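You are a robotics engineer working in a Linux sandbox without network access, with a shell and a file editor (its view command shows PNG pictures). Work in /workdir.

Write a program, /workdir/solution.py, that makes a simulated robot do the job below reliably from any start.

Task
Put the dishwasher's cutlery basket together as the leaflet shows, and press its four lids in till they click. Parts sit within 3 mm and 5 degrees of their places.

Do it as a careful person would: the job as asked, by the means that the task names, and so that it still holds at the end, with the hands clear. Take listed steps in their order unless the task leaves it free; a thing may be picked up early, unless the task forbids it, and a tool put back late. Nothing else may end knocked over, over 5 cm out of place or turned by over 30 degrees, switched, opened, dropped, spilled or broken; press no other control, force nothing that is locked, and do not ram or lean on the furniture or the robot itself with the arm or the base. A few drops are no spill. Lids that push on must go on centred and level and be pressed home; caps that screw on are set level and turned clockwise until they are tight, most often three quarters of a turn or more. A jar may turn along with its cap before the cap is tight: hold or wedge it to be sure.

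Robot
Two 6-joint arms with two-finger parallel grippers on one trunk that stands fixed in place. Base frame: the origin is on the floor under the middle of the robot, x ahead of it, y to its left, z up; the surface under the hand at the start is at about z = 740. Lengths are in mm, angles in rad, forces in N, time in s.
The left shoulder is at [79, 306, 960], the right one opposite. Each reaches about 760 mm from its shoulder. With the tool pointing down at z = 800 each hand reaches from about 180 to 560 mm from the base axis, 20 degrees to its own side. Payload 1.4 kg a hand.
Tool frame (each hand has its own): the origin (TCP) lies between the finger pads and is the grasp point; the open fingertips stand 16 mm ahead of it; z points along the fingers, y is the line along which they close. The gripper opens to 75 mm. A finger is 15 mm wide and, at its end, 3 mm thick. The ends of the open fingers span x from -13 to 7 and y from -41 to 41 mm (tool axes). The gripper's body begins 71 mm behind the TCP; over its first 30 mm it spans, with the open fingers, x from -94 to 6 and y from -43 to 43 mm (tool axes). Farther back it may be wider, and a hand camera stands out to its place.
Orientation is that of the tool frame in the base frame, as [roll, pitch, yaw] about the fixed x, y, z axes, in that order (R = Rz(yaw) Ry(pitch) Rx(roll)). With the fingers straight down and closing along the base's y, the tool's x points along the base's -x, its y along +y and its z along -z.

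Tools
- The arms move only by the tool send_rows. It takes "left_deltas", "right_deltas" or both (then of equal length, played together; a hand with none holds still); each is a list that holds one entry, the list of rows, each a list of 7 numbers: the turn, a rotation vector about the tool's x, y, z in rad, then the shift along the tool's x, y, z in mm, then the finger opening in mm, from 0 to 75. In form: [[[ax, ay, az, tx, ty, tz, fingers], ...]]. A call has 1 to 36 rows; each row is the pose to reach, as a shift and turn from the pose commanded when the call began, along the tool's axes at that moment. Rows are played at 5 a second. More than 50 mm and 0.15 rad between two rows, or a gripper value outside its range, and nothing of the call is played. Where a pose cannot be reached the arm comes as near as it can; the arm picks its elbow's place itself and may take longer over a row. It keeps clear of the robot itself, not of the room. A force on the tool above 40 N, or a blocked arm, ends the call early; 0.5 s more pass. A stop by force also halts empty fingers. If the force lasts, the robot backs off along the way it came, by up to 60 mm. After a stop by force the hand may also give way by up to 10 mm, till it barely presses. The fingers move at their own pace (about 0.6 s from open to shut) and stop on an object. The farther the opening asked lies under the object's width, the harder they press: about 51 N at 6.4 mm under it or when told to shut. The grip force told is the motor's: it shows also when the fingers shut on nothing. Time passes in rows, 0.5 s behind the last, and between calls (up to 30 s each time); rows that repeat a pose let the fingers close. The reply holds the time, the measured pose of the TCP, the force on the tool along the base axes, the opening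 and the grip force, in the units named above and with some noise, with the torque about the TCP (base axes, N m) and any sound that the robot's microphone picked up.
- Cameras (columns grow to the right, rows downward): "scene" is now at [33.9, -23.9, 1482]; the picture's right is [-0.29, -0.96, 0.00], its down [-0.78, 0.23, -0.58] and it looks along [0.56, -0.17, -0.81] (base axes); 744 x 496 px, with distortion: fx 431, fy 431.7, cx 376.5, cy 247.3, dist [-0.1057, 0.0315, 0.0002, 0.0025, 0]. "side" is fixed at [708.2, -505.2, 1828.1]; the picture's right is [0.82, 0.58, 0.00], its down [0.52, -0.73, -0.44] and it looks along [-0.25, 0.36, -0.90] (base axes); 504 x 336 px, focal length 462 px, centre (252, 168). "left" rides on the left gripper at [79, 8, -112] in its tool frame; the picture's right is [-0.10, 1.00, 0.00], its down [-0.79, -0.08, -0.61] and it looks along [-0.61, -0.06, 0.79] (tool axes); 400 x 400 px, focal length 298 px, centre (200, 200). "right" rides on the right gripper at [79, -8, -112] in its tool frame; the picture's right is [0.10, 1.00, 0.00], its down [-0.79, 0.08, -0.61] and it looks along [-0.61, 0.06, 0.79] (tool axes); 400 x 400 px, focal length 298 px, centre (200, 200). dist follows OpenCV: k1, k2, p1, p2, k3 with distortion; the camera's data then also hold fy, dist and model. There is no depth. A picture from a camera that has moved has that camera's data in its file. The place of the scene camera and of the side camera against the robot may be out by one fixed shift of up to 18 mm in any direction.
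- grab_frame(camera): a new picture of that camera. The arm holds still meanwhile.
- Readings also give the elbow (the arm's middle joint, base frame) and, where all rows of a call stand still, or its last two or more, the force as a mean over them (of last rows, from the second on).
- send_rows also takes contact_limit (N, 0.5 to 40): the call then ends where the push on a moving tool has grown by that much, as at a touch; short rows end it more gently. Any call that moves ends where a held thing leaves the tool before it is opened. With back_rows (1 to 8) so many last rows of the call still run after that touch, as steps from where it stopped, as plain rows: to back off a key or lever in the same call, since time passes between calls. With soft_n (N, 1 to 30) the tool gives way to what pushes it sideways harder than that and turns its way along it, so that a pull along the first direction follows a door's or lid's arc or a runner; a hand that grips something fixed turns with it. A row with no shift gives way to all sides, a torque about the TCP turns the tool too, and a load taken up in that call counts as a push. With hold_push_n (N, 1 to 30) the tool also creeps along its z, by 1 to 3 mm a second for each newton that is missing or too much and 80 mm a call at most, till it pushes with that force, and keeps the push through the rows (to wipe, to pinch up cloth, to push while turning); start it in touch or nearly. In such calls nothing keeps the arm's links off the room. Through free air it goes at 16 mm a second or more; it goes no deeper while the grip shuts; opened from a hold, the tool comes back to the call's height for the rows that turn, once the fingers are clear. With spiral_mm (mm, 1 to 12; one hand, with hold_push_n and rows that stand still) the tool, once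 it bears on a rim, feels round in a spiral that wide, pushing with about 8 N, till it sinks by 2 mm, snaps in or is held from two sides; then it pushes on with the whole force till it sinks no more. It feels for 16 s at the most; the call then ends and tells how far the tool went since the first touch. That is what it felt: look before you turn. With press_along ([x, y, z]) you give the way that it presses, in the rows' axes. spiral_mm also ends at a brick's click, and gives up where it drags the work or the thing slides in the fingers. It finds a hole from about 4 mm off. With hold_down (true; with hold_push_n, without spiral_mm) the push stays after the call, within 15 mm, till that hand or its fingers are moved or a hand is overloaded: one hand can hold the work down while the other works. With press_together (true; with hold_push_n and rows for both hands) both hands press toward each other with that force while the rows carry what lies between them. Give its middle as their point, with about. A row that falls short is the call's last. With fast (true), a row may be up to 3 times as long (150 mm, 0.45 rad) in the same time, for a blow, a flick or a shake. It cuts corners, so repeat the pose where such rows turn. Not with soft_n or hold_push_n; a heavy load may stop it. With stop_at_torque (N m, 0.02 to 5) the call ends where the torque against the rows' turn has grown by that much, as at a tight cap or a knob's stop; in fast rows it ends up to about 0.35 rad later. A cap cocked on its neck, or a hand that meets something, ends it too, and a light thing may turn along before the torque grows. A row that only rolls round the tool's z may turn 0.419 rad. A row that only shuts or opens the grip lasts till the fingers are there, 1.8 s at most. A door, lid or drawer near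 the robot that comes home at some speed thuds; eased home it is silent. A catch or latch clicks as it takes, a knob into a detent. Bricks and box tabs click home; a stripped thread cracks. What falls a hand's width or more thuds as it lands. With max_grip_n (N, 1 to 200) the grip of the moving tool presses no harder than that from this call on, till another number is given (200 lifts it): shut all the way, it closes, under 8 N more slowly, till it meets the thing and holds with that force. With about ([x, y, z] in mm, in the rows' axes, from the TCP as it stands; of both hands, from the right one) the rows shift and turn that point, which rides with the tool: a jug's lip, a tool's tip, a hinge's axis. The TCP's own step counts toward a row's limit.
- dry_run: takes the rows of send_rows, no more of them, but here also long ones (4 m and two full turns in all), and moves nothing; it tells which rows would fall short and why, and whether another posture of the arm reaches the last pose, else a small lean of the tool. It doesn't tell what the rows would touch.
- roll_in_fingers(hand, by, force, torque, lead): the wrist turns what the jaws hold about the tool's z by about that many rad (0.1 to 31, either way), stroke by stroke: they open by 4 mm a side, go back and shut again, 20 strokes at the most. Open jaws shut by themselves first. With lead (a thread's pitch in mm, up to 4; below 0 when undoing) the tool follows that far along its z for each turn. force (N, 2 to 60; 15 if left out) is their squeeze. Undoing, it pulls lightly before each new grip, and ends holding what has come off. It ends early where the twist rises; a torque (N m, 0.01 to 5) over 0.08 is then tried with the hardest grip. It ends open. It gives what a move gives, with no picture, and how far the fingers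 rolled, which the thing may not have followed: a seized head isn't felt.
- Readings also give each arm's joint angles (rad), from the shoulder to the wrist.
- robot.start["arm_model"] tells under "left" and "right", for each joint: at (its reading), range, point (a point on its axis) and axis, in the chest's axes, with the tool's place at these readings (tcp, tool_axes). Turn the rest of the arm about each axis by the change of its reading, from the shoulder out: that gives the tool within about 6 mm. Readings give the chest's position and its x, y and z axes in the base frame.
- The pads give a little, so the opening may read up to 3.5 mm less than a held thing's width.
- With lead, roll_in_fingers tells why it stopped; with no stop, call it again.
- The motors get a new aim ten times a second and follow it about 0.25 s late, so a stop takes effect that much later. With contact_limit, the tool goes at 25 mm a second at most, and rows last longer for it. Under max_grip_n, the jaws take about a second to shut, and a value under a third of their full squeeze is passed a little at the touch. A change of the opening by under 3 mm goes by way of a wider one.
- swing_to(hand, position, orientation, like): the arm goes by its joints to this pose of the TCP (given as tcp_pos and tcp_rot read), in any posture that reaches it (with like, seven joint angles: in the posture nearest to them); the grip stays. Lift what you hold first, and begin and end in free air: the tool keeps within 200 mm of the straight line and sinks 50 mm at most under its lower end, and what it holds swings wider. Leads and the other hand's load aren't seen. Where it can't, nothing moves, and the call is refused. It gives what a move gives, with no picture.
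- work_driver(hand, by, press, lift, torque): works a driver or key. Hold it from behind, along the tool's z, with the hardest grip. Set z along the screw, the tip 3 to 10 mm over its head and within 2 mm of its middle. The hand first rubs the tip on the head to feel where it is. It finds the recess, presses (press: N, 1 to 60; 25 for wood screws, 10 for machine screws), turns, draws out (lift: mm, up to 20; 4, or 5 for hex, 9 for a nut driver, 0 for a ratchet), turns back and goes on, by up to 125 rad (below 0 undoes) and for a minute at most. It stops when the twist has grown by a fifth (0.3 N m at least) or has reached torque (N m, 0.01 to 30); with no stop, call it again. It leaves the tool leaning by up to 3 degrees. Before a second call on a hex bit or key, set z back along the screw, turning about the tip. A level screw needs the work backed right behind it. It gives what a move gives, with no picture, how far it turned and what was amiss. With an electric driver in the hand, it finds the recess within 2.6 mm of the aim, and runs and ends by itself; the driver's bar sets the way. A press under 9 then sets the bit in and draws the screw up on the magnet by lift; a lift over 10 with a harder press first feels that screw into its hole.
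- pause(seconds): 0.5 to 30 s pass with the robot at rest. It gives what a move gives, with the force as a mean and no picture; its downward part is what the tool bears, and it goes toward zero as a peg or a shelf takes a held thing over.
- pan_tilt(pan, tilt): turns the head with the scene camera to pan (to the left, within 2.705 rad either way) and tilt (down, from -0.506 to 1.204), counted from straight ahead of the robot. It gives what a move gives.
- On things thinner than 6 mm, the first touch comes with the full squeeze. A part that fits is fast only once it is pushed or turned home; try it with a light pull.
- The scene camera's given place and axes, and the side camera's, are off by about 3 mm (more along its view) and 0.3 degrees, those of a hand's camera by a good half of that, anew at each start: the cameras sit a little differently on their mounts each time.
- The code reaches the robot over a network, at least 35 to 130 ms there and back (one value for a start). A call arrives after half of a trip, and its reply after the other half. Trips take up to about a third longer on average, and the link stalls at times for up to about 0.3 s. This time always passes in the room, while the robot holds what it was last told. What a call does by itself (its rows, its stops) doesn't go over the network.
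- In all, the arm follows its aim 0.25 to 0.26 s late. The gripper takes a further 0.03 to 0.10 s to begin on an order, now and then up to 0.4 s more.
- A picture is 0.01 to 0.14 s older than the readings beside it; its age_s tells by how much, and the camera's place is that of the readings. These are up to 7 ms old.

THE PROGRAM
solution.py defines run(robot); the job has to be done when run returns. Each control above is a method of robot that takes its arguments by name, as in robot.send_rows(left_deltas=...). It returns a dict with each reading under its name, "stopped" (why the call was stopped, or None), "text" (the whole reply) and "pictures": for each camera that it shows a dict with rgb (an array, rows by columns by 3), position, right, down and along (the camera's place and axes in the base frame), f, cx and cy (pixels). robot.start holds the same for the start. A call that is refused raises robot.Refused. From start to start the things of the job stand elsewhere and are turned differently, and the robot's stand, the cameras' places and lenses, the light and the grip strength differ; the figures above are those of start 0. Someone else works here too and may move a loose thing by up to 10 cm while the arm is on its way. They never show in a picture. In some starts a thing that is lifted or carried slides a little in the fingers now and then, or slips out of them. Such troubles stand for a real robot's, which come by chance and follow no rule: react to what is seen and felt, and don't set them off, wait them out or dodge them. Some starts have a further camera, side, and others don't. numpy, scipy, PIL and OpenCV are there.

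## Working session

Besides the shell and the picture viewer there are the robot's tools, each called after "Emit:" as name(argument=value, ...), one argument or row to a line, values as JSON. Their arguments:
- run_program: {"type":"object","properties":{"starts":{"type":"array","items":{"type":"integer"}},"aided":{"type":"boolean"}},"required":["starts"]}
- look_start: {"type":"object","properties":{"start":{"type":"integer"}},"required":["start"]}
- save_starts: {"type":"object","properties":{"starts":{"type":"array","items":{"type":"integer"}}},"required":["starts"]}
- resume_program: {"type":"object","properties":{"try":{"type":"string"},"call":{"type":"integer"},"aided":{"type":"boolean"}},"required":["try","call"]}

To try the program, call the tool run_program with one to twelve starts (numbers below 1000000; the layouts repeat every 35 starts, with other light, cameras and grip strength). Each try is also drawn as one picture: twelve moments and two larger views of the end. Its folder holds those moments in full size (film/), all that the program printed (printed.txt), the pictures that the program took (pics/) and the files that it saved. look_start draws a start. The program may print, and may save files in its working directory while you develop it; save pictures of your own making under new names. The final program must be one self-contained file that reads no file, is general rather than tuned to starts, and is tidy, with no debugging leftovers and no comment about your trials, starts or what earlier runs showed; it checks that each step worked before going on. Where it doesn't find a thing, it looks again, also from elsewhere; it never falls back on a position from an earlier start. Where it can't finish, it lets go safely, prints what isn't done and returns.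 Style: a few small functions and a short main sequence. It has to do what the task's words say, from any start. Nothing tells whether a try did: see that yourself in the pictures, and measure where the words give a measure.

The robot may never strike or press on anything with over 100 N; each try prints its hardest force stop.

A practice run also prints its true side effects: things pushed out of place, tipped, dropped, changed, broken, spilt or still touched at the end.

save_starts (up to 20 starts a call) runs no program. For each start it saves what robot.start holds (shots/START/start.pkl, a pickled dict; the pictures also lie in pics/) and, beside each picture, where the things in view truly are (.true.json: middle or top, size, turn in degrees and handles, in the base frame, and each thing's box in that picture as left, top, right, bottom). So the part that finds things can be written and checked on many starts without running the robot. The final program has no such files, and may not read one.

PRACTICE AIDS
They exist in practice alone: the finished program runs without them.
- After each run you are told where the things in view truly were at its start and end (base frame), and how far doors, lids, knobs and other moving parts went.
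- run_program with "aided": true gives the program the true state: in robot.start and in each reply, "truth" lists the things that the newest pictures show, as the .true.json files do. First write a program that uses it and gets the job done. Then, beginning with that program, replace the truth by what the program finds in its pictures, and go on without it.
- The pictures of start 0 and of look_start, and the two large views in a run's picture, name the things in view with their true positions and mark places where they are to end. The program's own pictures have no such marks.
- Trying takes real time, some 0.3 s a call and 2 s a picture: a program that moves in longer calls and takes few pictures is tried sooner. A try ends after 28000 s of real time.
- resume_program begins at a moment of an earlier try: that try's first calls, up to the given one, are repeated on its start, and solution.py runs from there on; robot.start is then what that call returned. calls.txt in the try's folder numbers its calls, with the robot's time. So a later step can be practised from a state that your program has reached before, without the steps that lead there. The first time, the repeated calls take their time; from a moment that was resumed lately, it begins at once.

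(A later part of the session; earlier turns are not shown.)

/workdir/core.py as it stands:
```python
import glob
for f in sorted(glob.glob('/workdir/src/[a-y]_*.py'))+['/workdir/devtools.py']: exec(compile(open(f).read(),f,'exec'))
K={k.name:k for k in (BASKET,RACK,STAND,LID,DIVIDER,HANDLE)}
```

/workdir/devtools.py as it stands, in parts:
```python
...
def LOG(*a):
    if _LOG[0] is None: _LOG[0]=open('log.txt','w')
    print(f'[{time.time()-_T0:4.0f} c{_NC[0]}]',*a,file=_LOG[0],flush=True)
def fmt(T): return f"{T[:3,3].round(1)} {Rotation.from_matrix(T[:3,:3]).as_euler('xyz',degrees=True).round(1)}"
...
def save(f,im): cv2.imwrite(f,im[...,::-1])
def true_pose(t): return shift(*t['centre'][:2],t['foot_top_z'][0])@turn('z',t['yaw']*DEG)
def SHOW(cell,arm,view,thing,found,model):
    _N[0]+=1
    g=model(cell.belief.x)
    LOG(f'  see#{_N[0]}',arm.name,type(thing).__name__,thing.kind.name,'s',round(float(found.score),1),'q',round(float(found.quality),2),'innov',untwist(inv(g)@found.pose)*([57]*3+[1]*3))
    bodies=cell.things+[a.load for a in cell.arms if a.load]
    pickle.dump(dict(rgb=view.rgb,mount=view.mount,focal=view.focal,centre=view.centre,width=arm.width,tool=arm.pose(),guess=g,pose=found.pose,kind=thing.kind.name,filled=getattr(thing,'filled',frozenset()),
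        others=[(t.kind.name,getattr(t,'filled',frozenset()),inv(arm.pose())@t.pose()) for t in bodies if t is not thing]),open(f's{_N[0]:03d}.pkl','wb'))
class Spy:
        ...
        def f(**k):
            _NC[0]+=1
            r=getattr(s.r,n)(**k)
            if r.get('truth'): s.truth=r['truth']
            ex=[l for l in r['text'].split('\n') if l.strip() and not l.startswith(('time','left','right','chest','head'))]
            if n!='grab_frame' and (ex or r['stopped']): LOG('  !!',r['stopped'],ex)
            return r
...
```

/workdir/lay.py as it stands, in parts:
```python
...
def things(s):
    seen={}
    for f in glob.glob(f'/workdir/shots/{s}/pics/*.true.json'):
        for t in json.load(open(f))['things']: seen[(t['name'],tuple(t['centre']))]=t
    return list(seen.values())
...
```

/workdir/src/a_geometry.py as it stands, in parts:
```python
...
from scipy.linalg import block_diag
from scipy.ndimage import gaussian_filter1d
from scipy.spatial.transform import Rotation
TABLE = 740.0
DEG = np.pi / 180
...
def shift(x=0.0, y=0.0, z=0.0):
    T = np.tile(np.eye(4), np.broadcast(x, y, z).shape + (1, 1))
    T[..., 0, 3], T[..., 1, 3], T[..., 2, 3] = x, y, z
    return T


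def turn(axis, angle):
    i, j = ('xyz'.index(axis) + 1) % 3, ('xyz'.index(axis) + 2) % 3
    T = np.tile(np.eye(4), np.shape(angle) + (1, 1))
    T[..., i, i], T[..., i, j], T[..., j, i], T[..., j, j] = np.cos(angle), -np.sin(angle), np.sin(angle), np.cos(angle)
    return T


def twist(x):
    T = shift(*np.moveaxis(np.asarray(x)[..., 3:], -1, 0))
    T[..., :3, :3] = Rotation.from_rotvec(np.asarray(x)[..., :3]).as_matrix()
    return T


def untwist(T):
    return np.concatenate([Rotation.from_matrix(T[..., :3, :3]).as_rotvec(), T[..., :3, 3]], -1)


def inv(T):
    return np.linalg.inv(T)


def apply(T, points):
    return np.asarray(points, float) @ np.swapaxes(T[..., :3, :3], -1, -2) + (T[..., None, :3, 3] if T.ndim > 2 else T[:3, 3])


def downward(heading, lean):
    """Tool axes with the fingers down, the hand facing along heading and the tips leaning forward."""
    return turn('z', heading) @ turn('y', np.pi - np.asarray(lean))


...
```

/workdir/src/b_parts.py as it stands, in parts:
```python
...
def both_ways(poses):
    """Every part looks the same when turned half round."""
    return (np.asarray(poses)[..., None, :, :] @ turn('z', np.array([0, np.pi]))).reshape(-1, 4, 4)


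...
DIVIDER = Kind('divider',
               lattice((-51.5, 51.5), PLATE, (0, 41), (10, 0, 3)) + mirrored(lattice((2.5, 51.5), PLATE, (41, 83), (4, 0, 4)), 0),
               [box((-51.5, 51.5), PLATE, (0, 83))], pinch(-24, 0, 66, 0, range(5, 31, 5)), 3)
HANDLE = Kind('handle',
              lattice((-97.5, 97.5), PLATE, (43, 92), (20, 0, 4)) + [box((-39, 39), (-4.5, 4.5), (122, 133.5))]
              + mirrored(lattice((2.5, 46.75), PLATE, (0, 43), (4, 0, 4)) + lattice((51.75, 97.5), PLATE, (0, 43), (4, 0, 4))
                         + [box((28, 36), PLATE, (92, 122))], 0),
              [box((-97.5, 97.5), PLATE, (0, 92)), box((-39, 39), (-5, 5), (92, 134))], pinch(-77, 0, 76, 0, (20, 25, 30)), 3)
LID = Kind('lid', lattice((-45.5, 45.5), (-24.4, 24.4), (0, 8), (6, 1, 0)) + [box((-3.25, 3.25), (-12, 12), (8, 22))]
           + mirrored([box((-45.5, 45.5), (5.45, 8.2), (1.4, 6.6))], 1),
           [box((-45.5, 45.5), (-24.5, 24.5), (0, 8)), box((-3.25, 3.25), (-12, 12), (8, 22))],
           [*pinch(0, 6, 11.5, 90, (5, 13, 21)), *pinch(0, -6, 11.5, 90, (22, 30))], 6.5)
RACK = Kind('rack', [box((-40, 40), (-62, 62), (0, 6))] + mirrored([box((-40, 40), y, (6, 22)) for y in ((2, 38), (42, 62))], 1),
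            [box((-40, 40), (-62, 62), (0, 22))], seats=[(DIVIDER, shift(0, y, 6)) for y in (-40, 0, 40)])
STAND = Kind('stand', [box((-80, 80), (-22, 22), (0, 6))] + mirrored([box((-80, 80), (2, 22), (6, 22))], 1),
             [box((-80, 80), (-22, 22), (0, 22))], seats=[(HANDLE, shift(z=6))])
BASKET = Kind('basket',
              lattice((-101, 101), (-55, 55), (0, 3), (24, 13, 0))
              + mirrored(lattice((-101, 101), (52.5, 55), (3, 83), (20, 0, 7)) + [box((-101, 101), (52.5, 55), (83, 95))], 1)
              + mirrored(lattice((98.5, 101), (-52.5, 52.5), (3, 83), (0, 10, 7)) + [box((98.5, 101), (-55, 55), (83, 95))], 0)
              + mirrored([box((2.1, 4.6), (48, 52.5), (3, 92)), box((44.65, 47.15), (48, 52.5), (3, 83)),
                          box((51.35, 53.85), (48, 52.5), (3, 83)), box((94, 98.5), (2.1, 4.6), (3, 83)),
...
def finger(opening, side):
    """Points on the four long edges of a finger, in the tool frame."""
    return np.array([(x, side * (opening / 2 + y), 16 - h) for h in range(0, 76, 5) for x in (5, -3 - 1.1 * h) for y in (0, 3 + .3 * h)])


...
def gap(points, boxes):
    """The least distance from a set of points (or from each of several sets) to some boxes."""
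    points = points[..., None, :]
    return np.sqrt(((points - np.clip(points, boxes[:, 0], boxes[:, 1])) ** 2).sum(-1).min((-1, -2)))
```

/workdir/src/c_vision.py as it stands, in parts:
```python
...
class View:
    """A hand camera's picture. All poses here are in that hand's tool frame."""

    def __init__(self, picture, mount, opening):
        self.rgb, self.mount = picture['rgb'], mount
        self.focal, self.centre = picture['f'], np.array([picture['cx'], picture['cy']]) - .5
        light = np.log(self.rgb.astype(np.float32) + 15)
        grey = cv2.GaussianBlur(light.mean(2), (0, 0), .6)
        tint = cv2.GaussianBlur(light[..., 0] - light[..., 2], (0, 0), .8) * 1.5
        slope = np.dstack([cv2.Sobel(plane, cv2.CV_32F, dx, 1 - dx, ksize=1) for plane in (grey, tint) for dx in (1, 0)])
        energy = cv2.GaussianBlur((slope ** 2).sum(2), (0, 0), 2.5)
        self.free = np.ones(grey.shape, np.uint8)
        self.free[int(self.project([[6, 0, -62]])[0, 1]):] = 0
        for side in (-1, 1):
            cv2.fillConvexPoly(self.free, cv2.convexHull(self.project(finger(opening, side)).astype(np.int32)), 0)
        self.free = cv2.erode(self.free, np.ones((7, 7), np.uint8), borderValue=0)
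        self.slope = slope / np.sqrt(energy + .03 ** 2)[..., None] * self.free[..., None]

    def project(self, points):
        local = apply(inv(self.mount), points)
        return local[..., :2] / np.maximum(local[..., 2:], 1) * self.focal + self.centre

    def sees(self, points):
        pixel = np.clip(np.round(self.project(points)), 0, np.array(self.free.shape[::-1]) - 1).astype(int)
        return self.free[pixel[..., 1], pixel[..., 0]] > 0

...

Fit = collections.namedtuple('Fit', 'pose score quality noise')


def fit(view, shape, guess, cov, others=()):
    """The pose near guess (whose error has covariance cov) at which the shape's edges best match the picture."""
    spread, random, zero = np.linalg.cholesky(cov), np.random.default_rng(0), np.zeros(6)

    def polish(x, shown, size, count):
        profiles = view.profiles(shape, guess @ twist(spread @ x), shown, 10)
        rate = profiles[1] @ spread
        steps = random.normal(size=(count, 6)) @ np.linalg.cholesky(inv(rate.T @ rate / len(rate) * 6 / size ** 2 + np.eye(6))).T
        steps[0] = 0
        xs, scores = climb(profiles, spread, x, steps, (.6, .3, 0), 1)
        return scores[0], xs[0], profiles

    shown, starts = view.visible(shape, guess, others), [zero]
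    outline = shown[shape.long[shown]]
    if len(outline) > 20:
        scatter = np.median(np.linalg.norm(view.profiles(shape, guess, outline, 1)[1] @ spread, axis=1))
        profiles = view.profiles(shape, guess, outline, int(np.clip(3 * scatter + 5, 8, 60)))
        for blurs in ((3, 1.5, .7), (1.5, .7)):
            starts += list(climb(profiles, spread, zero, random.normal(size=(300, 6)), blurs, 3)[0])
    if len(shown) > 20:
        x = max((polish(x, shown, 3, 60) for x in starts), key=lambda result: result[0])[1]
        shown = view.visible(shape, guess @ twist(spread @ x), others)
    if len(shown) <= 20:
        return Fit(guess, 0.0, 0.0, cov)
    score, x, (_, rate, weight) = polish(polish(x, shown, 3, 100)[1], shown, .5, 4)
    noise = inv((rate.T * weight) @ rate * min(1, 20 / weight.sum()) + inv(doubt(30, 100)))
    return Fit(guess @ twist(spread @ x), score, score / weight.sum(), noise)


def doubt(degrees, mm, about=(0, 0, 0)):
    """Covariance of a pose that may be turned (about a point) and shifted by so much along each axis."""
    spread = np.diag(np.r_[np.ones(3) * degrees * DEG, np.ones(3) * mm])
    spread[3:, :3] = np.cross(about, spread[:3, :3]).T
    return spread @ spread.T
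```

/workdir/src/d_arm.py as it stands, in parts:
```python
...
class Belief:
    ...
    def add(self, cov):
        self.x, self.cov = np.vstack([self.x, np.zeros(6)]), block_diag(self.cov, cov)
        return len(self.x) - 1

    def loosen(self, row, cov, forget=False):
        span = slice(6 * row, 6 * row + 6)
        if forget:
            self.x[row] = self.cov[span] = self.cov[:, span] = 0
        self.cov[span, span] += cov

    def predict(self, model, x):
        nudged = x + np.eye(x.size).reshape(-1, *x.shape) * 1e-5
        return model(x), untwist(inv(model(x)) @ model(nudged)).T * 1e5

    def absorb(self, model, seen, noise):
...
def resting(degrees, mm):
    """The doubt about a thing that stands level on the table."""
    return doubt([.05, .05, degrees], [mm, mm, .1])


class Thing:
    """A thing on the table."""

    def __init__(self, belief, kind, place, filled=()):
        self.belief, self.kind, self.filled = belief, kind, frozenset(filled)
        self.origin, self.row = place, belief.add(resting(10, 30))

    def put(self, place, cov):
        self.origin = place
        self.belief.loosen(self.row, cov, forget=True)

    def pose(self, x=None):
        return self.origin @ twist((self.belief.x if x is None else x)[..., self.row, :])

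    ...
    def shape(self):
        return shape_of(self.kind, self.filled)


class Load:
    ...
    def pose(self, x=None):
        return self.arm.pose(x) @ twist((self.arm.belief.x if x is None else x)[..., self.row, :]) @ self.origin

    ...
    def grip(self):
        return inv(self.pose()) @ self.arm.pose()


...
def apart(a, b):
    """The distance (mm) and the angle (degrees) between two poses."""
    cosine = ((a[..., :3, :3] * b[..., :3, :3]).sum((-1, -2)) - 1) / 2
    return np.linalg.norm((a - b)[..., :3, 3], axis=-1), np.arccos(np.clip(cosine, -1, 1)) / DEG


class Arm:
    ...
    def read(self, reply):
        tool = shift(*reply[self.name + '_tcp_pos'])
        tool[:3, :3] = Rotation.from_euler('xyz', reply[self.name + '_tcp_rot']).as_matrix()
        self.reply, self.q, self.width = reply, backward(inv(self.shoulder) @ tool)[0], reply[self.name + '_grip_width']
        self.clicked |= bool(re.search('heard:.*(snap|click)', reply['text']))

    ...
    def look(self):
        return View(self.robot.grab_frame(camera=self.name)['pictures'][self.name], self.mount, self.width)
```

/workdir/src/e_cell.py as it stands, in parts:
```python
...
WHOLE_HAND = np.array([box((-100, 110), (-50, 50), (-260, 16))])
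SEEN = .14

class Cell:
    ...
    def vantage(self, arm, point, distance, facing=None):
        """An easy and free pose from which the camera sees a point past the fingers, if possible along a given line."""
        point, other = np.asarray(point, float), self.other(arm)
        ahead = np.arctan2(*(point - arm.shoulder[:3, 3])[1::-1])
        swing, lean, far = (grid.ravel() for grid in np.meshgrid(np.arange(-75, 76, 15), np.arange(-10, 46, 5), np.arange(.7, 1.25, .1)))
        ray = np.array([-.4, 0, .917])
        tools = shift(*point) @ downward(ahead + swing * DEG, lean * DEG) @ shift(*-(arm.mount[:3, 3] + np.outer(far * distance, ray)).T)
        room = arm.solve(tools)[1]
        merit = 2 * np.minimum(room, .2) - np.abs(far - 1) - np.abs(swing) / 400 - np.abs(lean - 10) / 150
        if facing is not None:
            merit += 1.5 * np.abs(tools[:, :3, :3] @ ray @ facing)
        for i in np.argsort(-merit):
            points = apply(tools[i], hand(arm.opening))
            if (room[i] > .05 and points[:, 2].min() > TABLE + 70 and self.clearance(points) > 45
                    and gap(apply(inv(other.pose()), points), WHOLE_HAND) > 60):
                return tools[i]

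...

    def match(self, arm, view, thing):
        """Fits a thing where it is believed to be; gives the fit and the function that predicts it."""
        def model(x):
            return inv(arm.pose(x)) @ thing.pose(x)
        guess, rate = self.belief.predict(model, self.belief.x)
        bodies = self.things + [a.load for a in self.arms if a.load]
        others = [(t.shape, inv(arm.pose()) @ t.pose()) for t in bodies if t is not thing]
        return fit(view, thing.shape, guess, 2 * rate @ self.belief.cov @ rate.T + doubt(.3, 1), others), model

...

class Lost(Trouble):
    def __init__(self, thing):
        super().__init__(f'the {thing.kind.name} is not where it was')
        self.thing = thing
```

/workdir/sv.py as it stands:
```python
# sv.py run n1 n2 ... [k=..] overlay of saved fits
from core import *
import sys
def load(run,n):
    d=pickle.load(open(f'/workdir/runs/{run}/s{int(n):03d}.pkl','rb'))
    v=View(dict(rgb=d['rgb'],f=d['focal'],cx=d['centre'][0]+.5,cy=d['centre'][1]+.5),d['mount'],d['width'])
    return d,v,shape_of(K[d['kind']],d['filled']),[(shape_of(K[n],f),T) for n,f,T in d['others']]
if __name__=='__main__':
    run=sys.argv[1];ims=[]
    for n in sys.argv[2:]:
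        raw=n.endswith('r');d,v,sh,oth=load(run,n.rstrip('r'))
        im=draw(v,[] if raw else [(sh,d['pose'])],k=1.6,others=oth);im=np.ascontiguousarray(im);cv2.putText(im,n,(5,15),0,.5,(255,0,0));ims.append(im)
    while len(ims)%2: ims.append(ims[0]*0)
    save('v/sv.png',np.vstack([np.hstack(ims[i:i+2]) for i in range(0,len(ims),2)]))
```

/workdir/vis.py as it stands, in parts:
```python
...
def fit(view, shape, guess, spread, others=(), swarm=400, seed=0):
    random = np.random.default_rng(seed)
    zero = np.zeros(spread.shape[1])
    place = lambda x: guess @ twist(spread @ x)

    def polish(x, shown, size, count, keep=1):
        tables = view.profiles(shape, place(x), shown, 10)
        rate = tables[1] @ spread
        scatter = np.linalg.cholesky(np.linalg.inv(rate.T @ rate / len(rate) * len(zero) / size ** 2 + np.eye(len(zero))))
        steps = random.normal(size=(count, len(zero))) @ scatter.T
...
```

```bash
cd /workdir && cat > t13.py <<'E'
from sv import *
import re,glob
def items(pat,qmin=0):
    o=[]
    for r in sorted(glob.glob('runs/019_*')):
        for l in open(r+'/log.txt'):
            m=re.search(r'see#(\d+) \w+ '+pat+r' s ([\d.]+) q ([\d.]+)',l)
            if m and float(m[3])>qmin and float(m[2])>15: o.append((r[5:],m[1]))
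    return o
rng=np.random.default_rng(1)
def slides(pat,grip,qmin,step,fitter):
    R=[]
    for it in items(pat,qmin)[::step]:
        d,v,sh,oth=load(*it)
        true=fit(v,sh,d['pose'],doubt([2,.3,.3] if 'lid' in pat else .3,.7),oth)
        for k in range(2):
            s=twist([0,rng.choice([-1,1])*rng.uniform(3,9)*DEG,0,rng.normal()*2.5,0,rng.uniform(0,7)])
            g=true.pose@grip@inv(s)@inv(grip)
            J=untwist(grip@twist(np.eye(6)*1e-5)@inv(grip)).T*1e5
            t=time.time();f=fitter(v,sh,g,2*J@doubt([.1,4,.1],[2.5,.1,3])@J.T+doubt(.4,1.3),oth)
            R.append((apart(f.pose,true.pose)[0]<2 and apart(f.pose,true.pose)[1]<1.5,f.quality/true.quality,time.time()-t))
    R=np.array(R);print(pat,len(R),'ok',R[:,0].mean().round(2),'bad ratios',R[R[:,0]==0,1],'t',R[:,2].mean().round(2))
if __name__=='__main__':
    for a in (('Load divider',DIVIDER.grips[2],.5,2),('Load handle',HANDLE.grips[1],.5,1),('Load lid',LID.grips[2],.3,3)): slides(*a,fit)
    R=[]
    for it in items('Thing basket',.1)[::9]:
        d,v,sh,oth=load(*it)
        a=rng.uniform(0,6.28);r=rng.uniform(8,100)*rng.choice([.3,1])+5
        g=d['pose']@shift(r*np.cos(a),r*np.sin(a))@turn('z',rng.normal()*rng.choice([0,10])*DEG)
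        R.append((fit(v,sh,d['pose'],doubt(.5,2),oth).quality,fit(v,sh,g,doubt(.6,3),oth).quality,r))
    R=np.array(R);print(np.sort(R[:,0]));print(R[np.argsort(-R[:,1])][:12].T)
E
python3 t13.py
```

```text
Load divider 24 ok 0.96 bad ratios [0.48] t 0.04
Load handle 10 ok 1.0 bad ratios [] t 0.11
Load lid 26 ok 0.96 bad ratios [0.58] t 0.03
[0.2  0.24 0.29 0.3  0.32 0.33 0.33 0.34 0.34 0.34 0.35 0.36 0.36 0.38 0.38 0.38 0.39 0.4  0.4  0.4  0.42 0.42 0.43 0.44 0.44 0.44 0.45 0.46 0.46 0.47 0.47 0.47 0.47 0.47 0.47 0.48 0.48]
[[ 0.46  0.42  0.38  0.38  0.35  0.34  0.36  0.4   0.34  0.47  0.36  0.33]
 [ 0.44  0.41  0.36  0.35  0.19  0.17  0.15  0.15  0.12  0.11  0.1   0.09]
 [11.1   8.02  8.34  9.61 15.78 52.05  9.21 14.77 21.81 23.55 25.68 18.14]]
```

```bash
cd /workdir && python3 - <<'E'
from core import *
import json
TR=json.load(open('truth.json'))
for n in ('cutlery basket','basket divider','basket handle','basket lid'):
    P=np.array([t['centre'] for l in TR for t in l if n in t['name']]);print(n,P.min(0),P.max(0))
rows=[]
for r in('019_start0','019_start34','019_start26'):
    out=pickle.load(open(f'runs/{r}/survey.pkl','rb'))[0]
    rows.append(np.hstack([cv2.resize(o[2][:305],None,fx=.75,fy=.75,interpolation=cv2.INTER_AREA) for o in out]))
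save('v/sv.png',np.vstack(rows))
E
```

```text
cutlery basket [ 401. -144.  787.] [615.  94. 787.]
basket divider [308.  29. 787.] [570. 346. 787.]
basket handle [ 394. -333.  813.] [610. -86. 813.]
basket lid [ 205. -321.  751.] [603. 333. 751.]
```

View /workdir/v/sv.png

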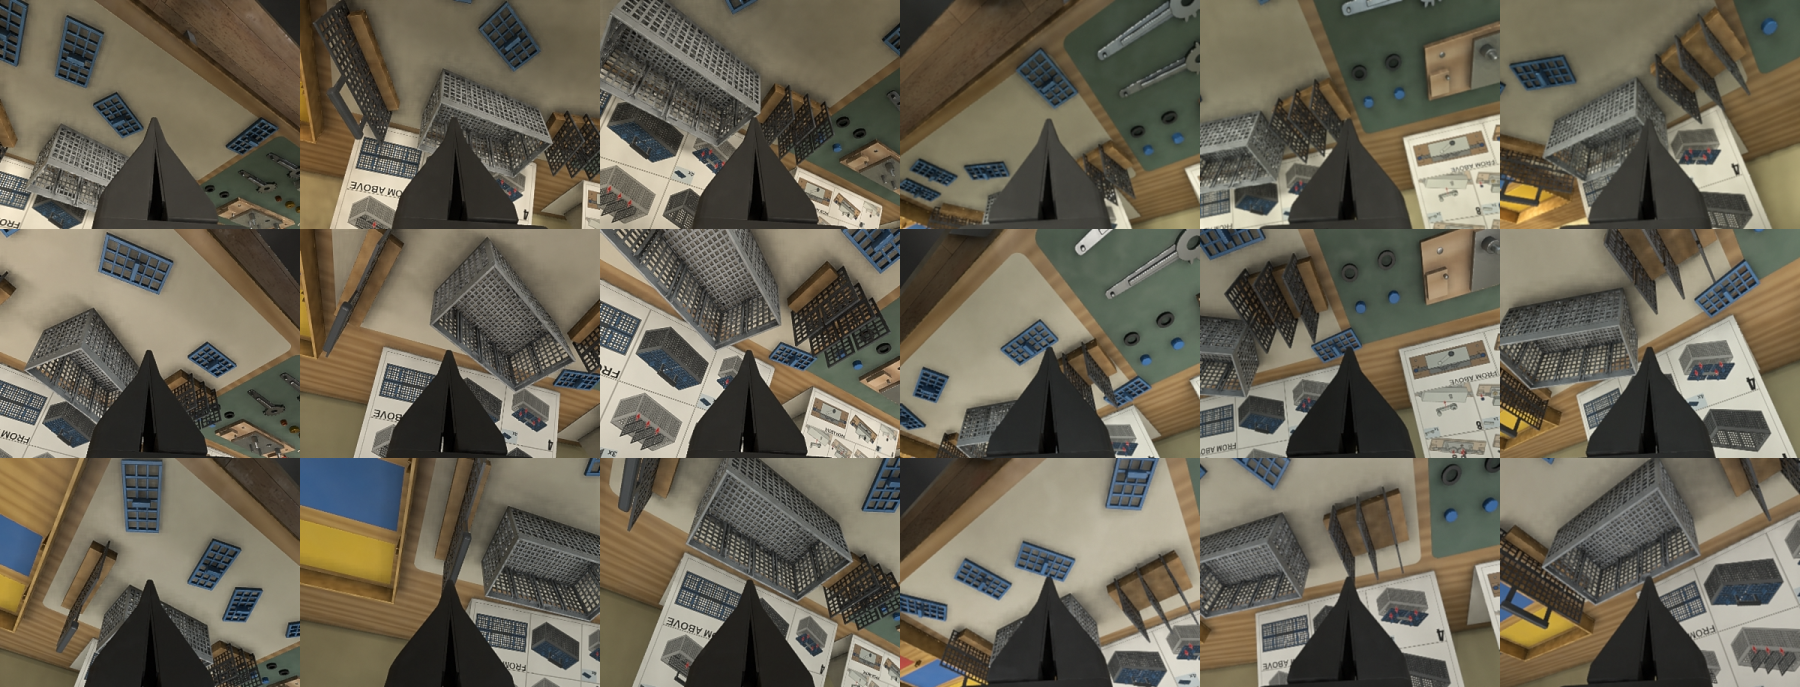

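```bash
cd /workdir && cat > t14.py <<'E'
from t13 import *
for k,step in(('rack',2),('stand',1),('lid',3),('basket',10)):
    R=[]
    for it in [i for i in items('Thing '+k,0)][::step]:
        d,v,sh,oth=load(*it)
        a=rng.uniform(0,6.28);r=rng.uniform(30,100)
        g=d['pose']@shift(r*np.cos(a),r*np.sin(a))@turn('z',rng.normal()*rng.choice([0,15])*DEG)
        f=max((fit(v,sh,g@twist(rng.normal(size=6)*1e-3),doubt(.6,3)+2*resting(5,15),oth) for _ in range(2)),key=lambda f:f.score)
        dist=np.linalg.norm(d['pose'][:3,3]-v.mount[:3,3])
        R.append((fit(v,sh,d['pose'],doubt(.5,2),oth).quality,f.quality*(apart(f.pose,d['pose'])[0]>3),r,dist,f.score))
    R=np.array(R);near=R[:,3]<300
    print(k,len(R),'near',np.sort(R[near,0])[:8],'far',np.sort(R[~near,0])[:8]);print('  alias',R[np.argsort(-R[:,1])][:7,1:].T.round(2).tolist())
E
python3 t14.py
```

```text
rack 28 near [0.53 0.53 0.57 0.57 0.57 0.6  0.62 0.67] far [0.41 0.46 0.52 0.57 0.64 0.8  0.87 0.91]
  alias [[0.81, 0.71, 0.69, 0.36, 0.34, 0.33, 0.3], [48.25, 88.89, 44.9, 48.7, 35.12, 53.65, 86.52], [248.74, 461.95, 248.45, 234.44, 245.9, 255.38, 248.63], [24.15, 6.79, 34.74, 38.27, 42.85, 24.39, 5.72]]
stand 24 near [0.89 0.9  0.93 0.96 0.98 0.99 1.03 1.07] far [0.38 0.4  0.42 0.42 0.42 0.43 0.49 0.51]
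  alias [[0.81, 0.73, 0.63, 0.6, 0.37, 0.32, 0.29], [39.0, 52.85, 48.58, 38.19, 57.35, 53.36, 74.81], [405.54, 294.65, 404.02, 277.54, 407.2, 277.22, 488.28], [16.52, 17.91, 14.58, 19.85, 8.7, 6.0, 9.91]]
lid 29 near [0.78 0.84 0.85 0.86 0.88 0.9  0.9  0.91] far [0.61 0.7  0.74 0.76]
  alias [[0.4, 0.35, 0.32, 0.3, 0.28, 0.2, 0.17], [46.09, 44.03, 40.6, 42.55, 38.01, 83.02, 70.36], [183.89, 178.44, 176.56, 170.47, 174.05, 185.55, 198.28], [29.69, 16.53, 21.1, 21.33, 20.55, 7.28, 8.8]]
basket 33 near [0.31 0.32 0.33 0.34 0.36 0.36 0.37 0.39] far [0.26 0.29 0.31 0.31 0.32 0.35 0.37 0.38]
  alias [[0.36, 0.29, 0.22, 0.16, 0.15, 0.14, 0.12], [42.99, 38.85, 51.33, 41.41, 66.99, 75.39, 53.53], [209.3, 216.33, 251.32, 295.29, 280.33, 294.52, 520.13], [126.06, 76.25, 78.11, 33.88, 18.12, 31.28, 9.92]]
```

```bash
cd /workdir && python3 - <<'E'
import re
s=open('src/c_vision.py').read()
s=s.replace('''    """A hand camera's picture. All poses here are in that hand's tool frame."""

    def __init__(self, picture, mount, opening):
        self.rgb, self.mount = picture['rgb'], mount
''','''    """A hand camera's picture, with the arm's joint readings at that time. All poses here are in that hand's tool frame."""

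    def __init__(self, picture, arm):
        self.rgb, self.arm, self.q, self.mount = picture['rgb'], arm, arm.q, arm.mount
''')
s=s.replace('finger(opening, side)','finger(arm.width, side)')
s=s.replace('''        self.slope = slope / np.sqrt(energy + .03 ** 2)[..., None] * self.free[..., None]
''','''        self.slope = slope / np.sqrt(energy + .03 ** 2)[..., None] * self.free[..., None]
        self.grey, self.blue = grey, np.clip(-(cv2.GaussianBlur(tint, (0, 0), 2) + .3) / .2, -1, 1)
        self.busy = np.clip(np.log(cv2.erode(energy, np.ones((7, 7), np.uint8)) / .12 ** 2 + 1e-9), -1, 1)

    def tool(self, x=None):
        return self.arm.pose(x, self.q)
''')
s=s.replace('''Fit = collections''','''def fingertip_offset(views):
    """By how many pixels the shut fingertips stand off their place in some views."""
    grey, shifts = np.max([view.grey for view in views], 0), np.mgrid[-10:10:.25, -10:10:.25].reshape(2, -1).T

    def light(out):
        outline = [(5.7, side * (1.5 + .2 * h + out), 16 - h) for side in (-1, 1) for h in range(1, 21)]
        outline += [(5.7 + out, y, 16 + out) for y in np.linspace(-1, 1, 12)]
        return cv2.remap(grey, (views[0].project(outline) + shifts[:, None]).astype(np.float32), None, cv2.INTER_CUBIC).sum(1)
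    return shifts[np.argmax(light(.4) - light(-.4))]


Fit = collections''')
open('src/c_vision.py','w').write(s)
s=open('src/d_arm.py').read()
s=s.replace("[self.name], self.mount, self.width)","[self.name], self)")
open('src/d_arm.py','w').write(s)
s=open('sv.py').read()
s=s.replace("d['mount'],d['width'])","types.SimpleNamespace(q=0,mount=d['mount'],width=d['width']))").replace("import sys","import sys,types")
open('sv.py','w').write(s)
E
cat > t10.py <<'E'
from sv import *
import glob,re
ims=[]
for r in sorted(glob.glob('runs/019_*')):
    out=pickle.load(open(r+'/survey.pkl','rb'))[0]
    log=open(r+'/log.txt').read()
    for h in('left','right'):
        vs=[View(dict(rgb=o[2],f=297.5,cx=200,cy=200),types.SimpleNamespace(q=0,mount=o[3],width=o[4])) for o in out if o[0]==h]
        off=fingertip_offset(vs);mm=vs[0].mount[:3,:2]@off*147/297.5
        L=[]
        for n in re.findall(rf'see#(\d+) {h} Load lid',log)[:3]:
            d,v,sh,oth=load(r[5:],n);g=d['pose']
            f=max((fit(v,sh,g@turn('x',a*DEG),doubt([3,.3,.3],1.5),oth) for a in(-4,0,4)),key=lambda f:f.score)
            L.append(apply(f.pose,(0,0,15))[1])
        print(r[9:],h,off,[fingertip_offset([v]).tolist() for v in vs],'mm',mm,'lid y',np.array(L))
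        if len(ims)<3: ims.append(np.vstack([np.hstack([cv2.resize(((getattr(v,c)[:305]*v.free[:305]+1)*127).astype(np.uint8),None,fx=.6,fy=.6) for v in vs for c in('busy','blue')])]))
cv2.imwrite('v/sv.png',np.vstack(ims))
E
python3 t10.py
```

```text
start0 left [-1.25  0.  ] [[-1.25, 0.0], [-1.0, 0.0], [-1.25, 0.0]] mm [ 0.06 -0.61  0.  ] lid y [-0.78]
start0 right [ 5.75 -2.5 ] [[5.75, -2.5], [5.5, -2.5], [5.75, -2.25]] mm [1.24 2.73 0.76] lid y [2.67]
start13 left [-4.75  1.5 ] [[-8.25, -8.0], [-4.75, 1.5], [-4.75, 2.25]] mm [-0.35 -2.39 -0.45] lid y []
start13 right [1.5 1. ] [[-0.5, -3.5], [1.5, 1.25], [1.5, 1.25]] mm [-0.32  0.78 -0.3 ] lid y []
start17 left [-2.25 -2.  ] [[-2.25, -1.75], [-2.25, -1.75], [-2.25, -2.0]] mm [ 0.89 -1.03  0.6 ] lid y [-0.91 -0.91 -0.86]
start17 right [1.75 4.25] [[1.75, 4.25], [1.5, 3.75], [1.5, 4.25]] mm [-1.56  1.02 -1.29] lid y []
start21 left [ 2.75 -0.75] [[2.75, -1.0], [2.75, -0.75], [2.75, -0.5]] mm [0.16 1.38 0.22] lid y [1.54]
start21 right [-1.25 -2.25] [[-1.25, -2.0], [-1.25, -2.25], [-1.25, -2.0]] mm [ 0.81 -0.7   0.68] lid y [-0.6]
start24 left [ 1.25 -0.5 ] [[1.25, -0.5], [3.25, -5.75], [1.5, -0.75]] mm [0.14 0.63 0.15] lid y [0.59 0.64 0.77]
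start24 right [ 0.5 -1.5] [[0.5, -1.75], [0.5, -1.5], [0.5, -1.25]] mm [0.61 0.19 0.45] lid y []
start26 left [0.25 1.25] [[0.25, 1.5], [0.25, 1.0], [0.25, 1.0]] mm [-0.5   0.08 -0.38] lid y [-0.02  0.08]
start26 right [-1.75  3.5 ] [[-1.75, 3.5], [-1.75, 3.75], [-1.75, 3.5]] mm [-1.44 -0.73 -1.06] lid y [-0.92 -1.01 -1.  ]
start34 left [ 1.5  -2.25] [[1.75, -2.25], [1.75, -2.25], [1.5, -2.25]] mm [0.8  0.82 0.68] lid y [0.94 0.96 1.13]
start34 right [-3.5   1.75] [[-3.5, 2.0], [-3.25, 2.0], [-3.5, 2.0]] mm [-0.85 -1.65 -0.53] lid y [-1.48 -1.37 -1.45]
start5 left [-1. -1.] [[-1.0, -1.0], [-0.75, -1.5], [-0.75, -1.25]] mm [ 0.44 -0.45  0.3 ] lid y [-0.41 -0.49 -0.48]
start5 right [-1.75  5.25] [[-1.75, 5.5], [-3.75, 1.75], [-1.75, 5.0]] mm [-2.12 -0.66 -1.59] lid y [-0.6  -0.42 -0.44]
```

View /workdir/v/sv.png

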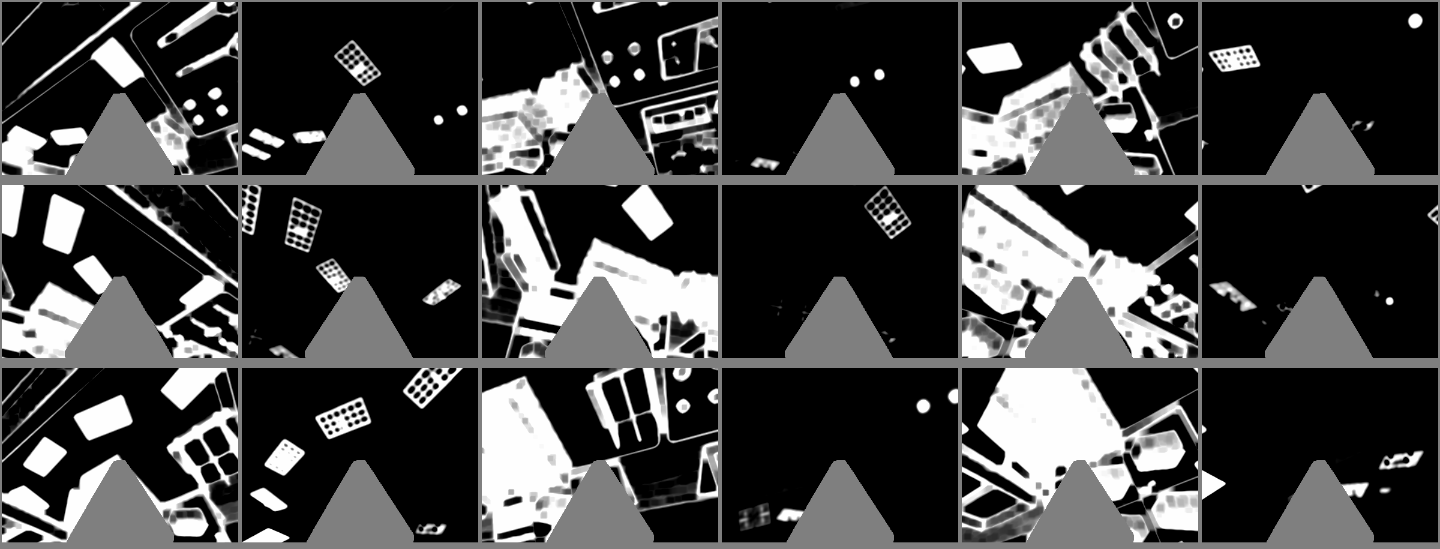

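```bash
cd /workdir && python3 - <<'E'
s=open('src/c_vision.py').read()
s=s.replace("np.mgrid[-10:10:.25, -10:10:.25]","np.mgrid[-12:12:.25, -12:12:.25]")
s=s.replace('''        self.grey, self.blue = grey, np.clip(-(cv2.GaussianBlur(tint, (0, 0), 2) + .3) / .2, -1, 1)
        self.busy = np.clip(np.log(cv2.erode(energy, np.ones((7, 7), np.uint8)) / .12 ** 2 + 1e-9), -1, 1)
''','''        blue = cv2.morphologyEx(cv2.GaussianBlur(-tint, (0, 0), 1), cv2.MORPH_CLOSE, np.ones((13, 13), np.uint8))
        self.grey, self.blue = grey, np.clip((blue - .35) / .2, -1, 1)
        self.busy = np.clip(np.log(cv2.erode(energy, np.ones((7, 7), np.uint8)) / .11 ** 2 + 1e-9), -1, 1)
''')
s=s.replace("def fit(view, shape, guess, cov, others=()):","def fit(view, shape, guess, cov, others=(), seed=0):").replace("np.random.default_rng(0)","np.random.default_rng(seed)")
open('src/c_vision.py','w').write(s)

s=open('src/e_cell.py').read()
old=s[s.index('    def match('):s.index('class Lost')]
new='''    def match(self, view, thing, seed=0):
        """Fits a thing where it is believed to be."""
        guess, rate = self.belief.predict(view.relative(thing), self.belief.x)
        bodies = self.things + [arm.load for arm in self.arms if arm.load]
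        others = [(body.shape, inv(view.tool()) @ body.pose()) for body in bodies if body is not thing]
        found = fit(view, thing.shape, guess, 2 * rate @ self.belief.cov @ rate.T + doubt(.3, 1), others, seed)
        SHOW(self, view.arm, view, thing, found, view.relative(thing))  #DBG
        return found

    def see(self, view, thing, tries=1):
        """Corrects the belief by a view of a thing; tells whether the thing was there."""
        found = max((self.match(view, thing, seed) for seed in range(tries)), key=lambda found: found.score)
        there = found.quality > LIKENESS[thing.kind] and found.score > 8
        if there:
            self.belief.absorb(view.relative(thing), found.pose, found.noise + doubt(.1, .3))
        return there

    def confirm(self, arm, thing):
        self.belief.loosen(thing.row, resting(.3, .7))
        view = arm.look()
        if not self.see(view, thing) and not self.see(view, thing, 4):
            raise Lost(thing)
        return view


'''
s=s.replace(old,new).replace("SEEN = .14","LIKENESS = {BASKET: .23, RACK: .4, STAND: .33, LID: .42, DIVIDER: .3, HANDLE: .3}")
s=s.replace("points[:, 2].min() > TABLE + 70","points[:, 2].min() > TABLE + 160")
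open('src/e_cell.py','w').write(s)
s=open('src/c_vision.py').read()
s=s.replace('''        return self.arm.pose(x, self.q)
''','''        return self.arm.pose(x, self.q)

    def relative(self, thing):
        """A thing's pose in this view, as a function of the belief."""
        return lambda x: inv(self.tool(x)) @ thing.pose(x)

    def share(self, thing):
        """How much of a thing lies within the picture."""
        return self.sees(apply(inv(self.tool()) @ thing.pose(), thing.shape.skin)).mean()
''')
open('src/c_vision.py','w').write(s)
E
cat > src/f_find.py <<'E'


# ---------------------------------------------------------------- finding the things

BENCH = np.array([(150, -420), (720, 420)])
CELL = 4.0


def evidence(cell, views, kind, spots):
    """For spots on the table: how much the views show blue (for a lid) or an upright lattice there, from -1 to 1."""
    total, count = 0, 0
    for view in views:
        free, to_tool = view.free.astype(np.float32), inv(view.tool())
        for thing in cell.things:
            for solid in thing.shape.solids:
                corners = view.project(apply(to_tool @ thing.pose(), list(itertools.product(*solid.T))))
                cv2.fillConvexPoly(free, cv2.convexHull(corners.astype(np.int32)), 0)
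        cue = np.dstack([view.blue if kind is LID else view.busy, free])
        found = np.array([cv2.remap(cue, view.project(apply(to_tool, spots + (0, 0, z))).astype(np.float32), None, cv2.INTER_NEAREST)
                          for z in ((6,) if kind is LID else (30, 48, 66, 82))])
        weight = found[..., 1].mean(0)
        total, count = total + weight * np.where(found[..., 1] > 0, found[..., 0], 1).min(0), count + weight
    return total / (count + .3)


@functools.cache
def stencils(shape):
    """For a shape turned in steps of 6 degrees: weights that are positive on its walls and negative around it."""
    x, y = np.mgrid[-33:34, -33:34] * CELL
    level = min(60, shape.solids[..., 2].max() / 5) if shape.solids[..., 2].max() < 60 else 60
    solids = shape.solids[shape.solids[:, 1, 2] > level]
    points = apply(turn('z', -np.arange(0, 180, 6) * DEG), np.c_[x.ravel(), y.ravel(), np.full(x.size, level)])[..., None, :]
    on = gap(points, solids) < 2.5
    around = np.abs(gap(points, np.array([[solids.min((0, 1)), solids.max((0, 1))]])) - 16) < 6
    return (on / on.sum(1, keepdims=True) - .6 * around / around.sum(1, keepdims=True)).reshape(-1, *x.shape)


def candidates(cell, views, thing, area, count):
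    """The likeliest places of a thing within an area."""
    x, y = np.meshgrid(*(np.arange(*span, CELL) for span in area.T), indexing='ij')
    seen = evidence(cell, views, thing.kind, np.dstack([x, y, np.full(x.shape, TABLE)]))
    scores = np.array([cv2.filter2D(seen, -1, stencil, borderType=cv2.BORDER_CONSTANT) for stencil in stencils(thing.shape)])
    peaks = (scores == maximum_filter(scores, (5, 7, 7), mode=('wrap', 'nearest', 'nearest'))) & (scores > .35)
    for k, i, j in np.argwhere(peaks)[np.argsort(-scores[peaks])][:count]:
        LOG('cand', thing.kind.name, x[i, j], y[i, j], k * 6, scores[k, i, j].round(2))  #DBG
        yield shift(x[i, j], y[i, j], TABLE) @ turn('z', k * 6 * DEG)


def locate(cell, views, thing, area=BENCH):
    """Searches some views for a thing whose place is unknown; tells whether it was found."""
    best = (0, None, None)
    for place in list(candidates(cell, views, thing, area, 2 if thing.kind is LID else 6)):
        thing.put(place, resting(5, 8))
        view = max(views, key=lambda view: view.share(thing) - apart(view.tool(), place)[0] / 2000)
        found = cell.match(view, thing)
        if view.share(thing) > .7 and found.quality > LIKENESS[thing.kind]:
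            best = max(best, (found.quality * found.score, view, view.tool() @ found.pose), key=lambda entry: entry[0])
    if best[1] is None:
        return False
    thing.put(upright(best[2]), resting(10, 30))
    cell.belief.absorb(best[1].relative(thing), inv(best[1].tool()) @ best[2], doubt(3, 5))
    cell.things.append(thing)
    cell.see(best[1], thing)
    return True
E
python3 - <<'E'
s=open('/workdir/src/a_geometry.py').read()
s=s.replace("import gaussian_filter1d","import gaussian_filter1d, maximum_filter")
s=s.replace('''def downward(''','''def upright(T):
    """The pose on the table that is nearest to T."""
    return shift(*T[:2, 3], TABLE) @ turn('z', np.arctan2(T[1, 0], T[0, 0]))


def downward(''')
open('/workdir/src/a_geometry.py','w').write(s)
E
cat fake.py | head -60
```

```text
import os
os.environ['OPENBLAS_NUM_THREADS']='1'
from core import *
import core,sys,json,re
from lay import things
class Fake:
    class Refused(Exception): pass
    def __init__(s,n):
        s.start=pickle.load(open(f'/workdir/shots/{n}/start.pkl','rb'));s.r=dict(s.start);s.rows=0;s.w=3
    def send_rows(s,**k):
        for key,v in k.items():
            h=key.split('_')[0];row=v[0][-1];s.rows+=len(v[0])
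            T=shift(*s.r[h+'_tcp_pos']);T[:3,:3]=Rotation.from_euler('xyz',s.r[h+'_tcp_rot']).as_matrix()
            T=T@twist(row[:6]);s.r[h+'_tcp_pos']=T[:3,3];s.r[h+'_tcp_rot']=Rotation.from_matrix(T[:3,:3]).as_euler('xyz');s.r[h+'_grip_width']=max(row[6],s.w)
        s.r['stopped']=None;s.r["text"]="heard: click";return dict(s.r)
lines=[]
def _log(*a):
    lines.append(" ".join(map(str,a)))
    if len(lines)>5000: raise Trouble("loop")
core.LOG=_log
core.Cell.see=lambda *a:True
core.Arm.look=lambda s:1
_g=core.grasp
def g(cell,arm,thing,pose,grip,width):
    arm.robot.w=width;return _g(cell,arm,thing,pose,grip,width)
core.grasp=g
def setup(n):
    robot=Fake(n);cell=Cell(robot);B=cell.belief
    for a in cell.arms: a.lag=a.lag*0;a.follow=(lambda a:lambda path,push=None:a.send(np.clip(path,LOW+.03,HIGH-.03)))(a)
    lay=things(n);tr=lambda n:[true_pose(t) for t in lay if n in t['name']]
    cell.things=[Thing(B,LID,T) for T in tr('basket lid')]+[Thing(B,BASKET,tr('cutlery basket')[0]),Thing(B,RACK,shift(z=-6)@sorted(tr('basket divider'),key=lambda T:T[1,3])[1],(0,1,2)),Thing(B,STAND,shift(z=-6)@tr('basket handle')[0],(0,))]
    pts=np.vstack([footprint(t.kind,t.pose()) for t in cell.things])[:,:2];cell.area=np.array([pts.min(0),pts.max(0)])
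    return cell
if __name__=='__main__':
  for n in (list(map(int,sys.argv[1:])) or range(35)):
    cell=setup(n);lines.clear();t=time.time();res='ok'
    try:
        for kind in [DIVIDER]*3+[HANDLE]+[LID]*4: install(cell,kind)
    except Exception as e:
        res='FAIL '+repr(e)[:60]+str(len(cell.basket.filled))
        if not isinstance(e,Trouble): print(n,traceback.format_exc()[-400:]);break
    sp=[float(l.split()[-1]) for l in lines if l.startswith('travel')]
    print(n,res,f'{time.time()-t:.0f}s',[l.split()[1][0]+' %s,%s,%s>%s,%s,%s n%s e%s'%tuple(re.findall(r'-?[0-9]+[.]?[0-9]*',l)[i].rstrip('.') for i in (0,1,5,6,7,11,12,13)) for l in lines if l.startswith('drag ')],'aside',sum(l.startswith('aside') for l in lines),'rooms',min([float(l.split()[-1]) for l in lines if l.startswith('plan')] or [0]),'spare',min(sp or [0]),flush=True)
    open(f'/tmp/fake{n}.log','w').write('\n'.join(lines))
```

```bash
cd /workdir && python3 - <<'E'
s=open('src/f_find.py').read()
s=s[:s.index('def locate(')]+'''def locate(cell, views, thing, area):
    """Searches some views for a thing whose place is unknown; tells whether it was found."""
    hits = []
    for place in list(candidates(cell, views, thing, area, 2 if thing.kind is LID else 8)):
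        thing.put(place, resting(5, 7))
        nearest = sorted(views, key=lambda view: apart(view.tool(), place)[0] / 2000 - view.share(thing))
        fits = [(cell.match(view, thing), view) for view in nearest[:2] if view.share(thing) > .6]
        fits = [(found.score * found.quality, found, view) for found, view in fits if found.quality > LIKENESS[thing.kind]]
        hits += [max(fits, key=lambda hit: hit[0])] if fits else []
    if hits:
        _, found, view = max(hits, key=lambda hit: hit[0])
        thing.put(upright(view.tool() @ found.pose), resting(10, 30))
        cell.belief.absorb(view.relative(thing), found.pose, found.noise + doubt(.3, 1))
        cell.missing.remove(thing)
        cell.things.append(thing)
        LOG('found', thing.kind.name, fmt(thing.pose()), round(found.score), round(found.quality, 2))  #DBG
    return bool(hits)


def study(cell, views, fresh, area):
    """Lets fresh views correct the belief, and searches for what is missing. Lids show best, so they come first."""
    for view in fresh:
        cell.belief.loosen(view.arm.rows[1], np.eye(6) * .003 ** 2)
        for thing in cell.things:
            if view.share(thing) > .6:
                cell.see(view, thing, 3)
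        all(locate(cell, [view], thing, area) for thing in list(cell.missing) if thing.kind is LID)
    for thing in list(cell.missing):
        if thing.kind is not LID and locate(cell, views, thing, area):
            for view in views:
                if view.share(thing) > .6:
                    cell.see(view, thing)
'''
open('src/f_find.py','w').write(s)
s=open('src/e_cell.py').read()
s=s.replace('''-1)]

    def all''','''-1)]
        self.missing = [Thing(self.belief, *entry) for entry in [(BASKET, ()), (RACK, (0, 1, 2)), (STAND, (0,))] + [(LID, ())] * 4]

    def all''')
open('src/e_cell.py','w').write(s)
s=open('src/d_arm.py').read()
s=s.replace("def __init__(self, belief, kind, place, filled=()):","def __init__(self, belief, kind, filled):").replace("self.origin, self.row = place, belief.add(resting(10, 30))","self.origin, self.row = np.eye(4), belief.add(resting(10, 30))")
open('src/d_arm.py','w').write(s)
E
cat > t15.py <<'E'
import os
os.environ['OPENBLAS_NUM_THREADS']='1'
from sv import *
import core,glob,re
from lay import things
core.SHOW=lambda *a:None
lines=[];core.LOG=lambda *a:lines.append(' '.join(map(str,a)))
def test(r):
    n=int(r.split('start')[1]);out=pickle.load(open(r+'/survey.pkl','rb'))[0]
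    robot=types.SimpleNamespace(start=pickle.load(open(f'/workdir/shots/{n%35}/start.pkl','rb')))
    cell=Cell(robot);views=[];t=time.time();lines.clear()
    for h,q,rgb,mount,w in out:
        a=cell.arms[h=='right'];a.q=q;a.width=w;a.mount[:]=mount
        views.append(View(dict(rgb=rgb,f=297.5,cx=200,cy=200),a))
    study(cell,views,views,BENCH)
    lay=things(n%35);tr=lambda n:[true_pose(t) for t in lay if n in t['name']]
    T={LID:tr('basket lid'),BASKET:tr('cutlery basket'),RACK:[shift(z=-6)@sorted(tr('basket divider'),key=lambda T:T[1,3])[1]],STAND:[shift(z=-6)@tr('basket handle')[0]]}
    err=[]
    for th in cell.things:
        d,a=apart(both_ways(np.array(T[th.kind])),th.pose());i=np.argmin(d+a);err.append(f'{th.kind.name[0]}{d[i]:.0f}/{a[i]:.0f}')
    print(r[5:],'%.0fs'%(time.time()-t),err,'missing',[m.kind.name for m in cell.missing],flush=True)
    return cell,views
if __name__=='__main__':
    for r in sorted(glob.glob('runs/01[6-9]_*')) if len(sys.argv)<2 else ['runs/'+a for a in sys.argv[1:]]:
        test(r)
        if len(sys.argv)>1: print('\n'.join(lines))
E
python3 t15.py
```

```text
016_start0 16s ['l3/0', 'l4/0', 'l4/1', 'l4/1', 'r3/1', 's5/1'] missing ['basket']
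016_start26 17s ['l10/0', 'l9/0', 'l10/0', 'b10/0', 'r8/0', 's11/0'] missing ['lid']
017_start0 16s ['l3/0', 'l4/0', 'l4/1', 'l3/1', 'r2/0', 's4/1'] missing ['basket']
018_start21 14s ['l14/1', 'l18/1', 'l16/1', 'l20/0', 'b17/1', 'r22/1', 's15/1'] missing []
019_start0 15s ['l3/0', 'l4/0', 'l4/1', 'l4/1', 'r2/0', 's4/1'] missing ['basket']
019_start13 15s ['l7/0', 'l5/0', 'l9/1', 'l11/1', 'b7/1', 'r11/0', 's6/0'] missing []
019_start17 12s ['l3/1', 'l6/0', 'b7/1', 'r9/1', 's6/1'] missing ['lid', 'lid']
019_start21 15s ['l15/1', 'l19/1', 'l17/1', 'l20/0', 'b18/1', 'r23/1', 's16/1'] missing []
019_start24 8s ['l5/0', 'l5/0', 'l5/1', 'b4/1', 'r4/0', 's6/1'] missing ['lid']
019_start26 17s ['l10/0', 'l9/0', 'l9/0', 'b9/0', 'r8/0', 's10/0'] missing ['lid']
019_start34 10s ['l6/0', 'l4/1', 'l4/0', 'l4/0', 'b8/0', 'r8/0', 's8/0'] missing []
019_start5 15s ['l7/1', 'l8/0', 'l8/0', 'l8/0', 'b7/1', 'r8/0', 's7/1'] missing []
```

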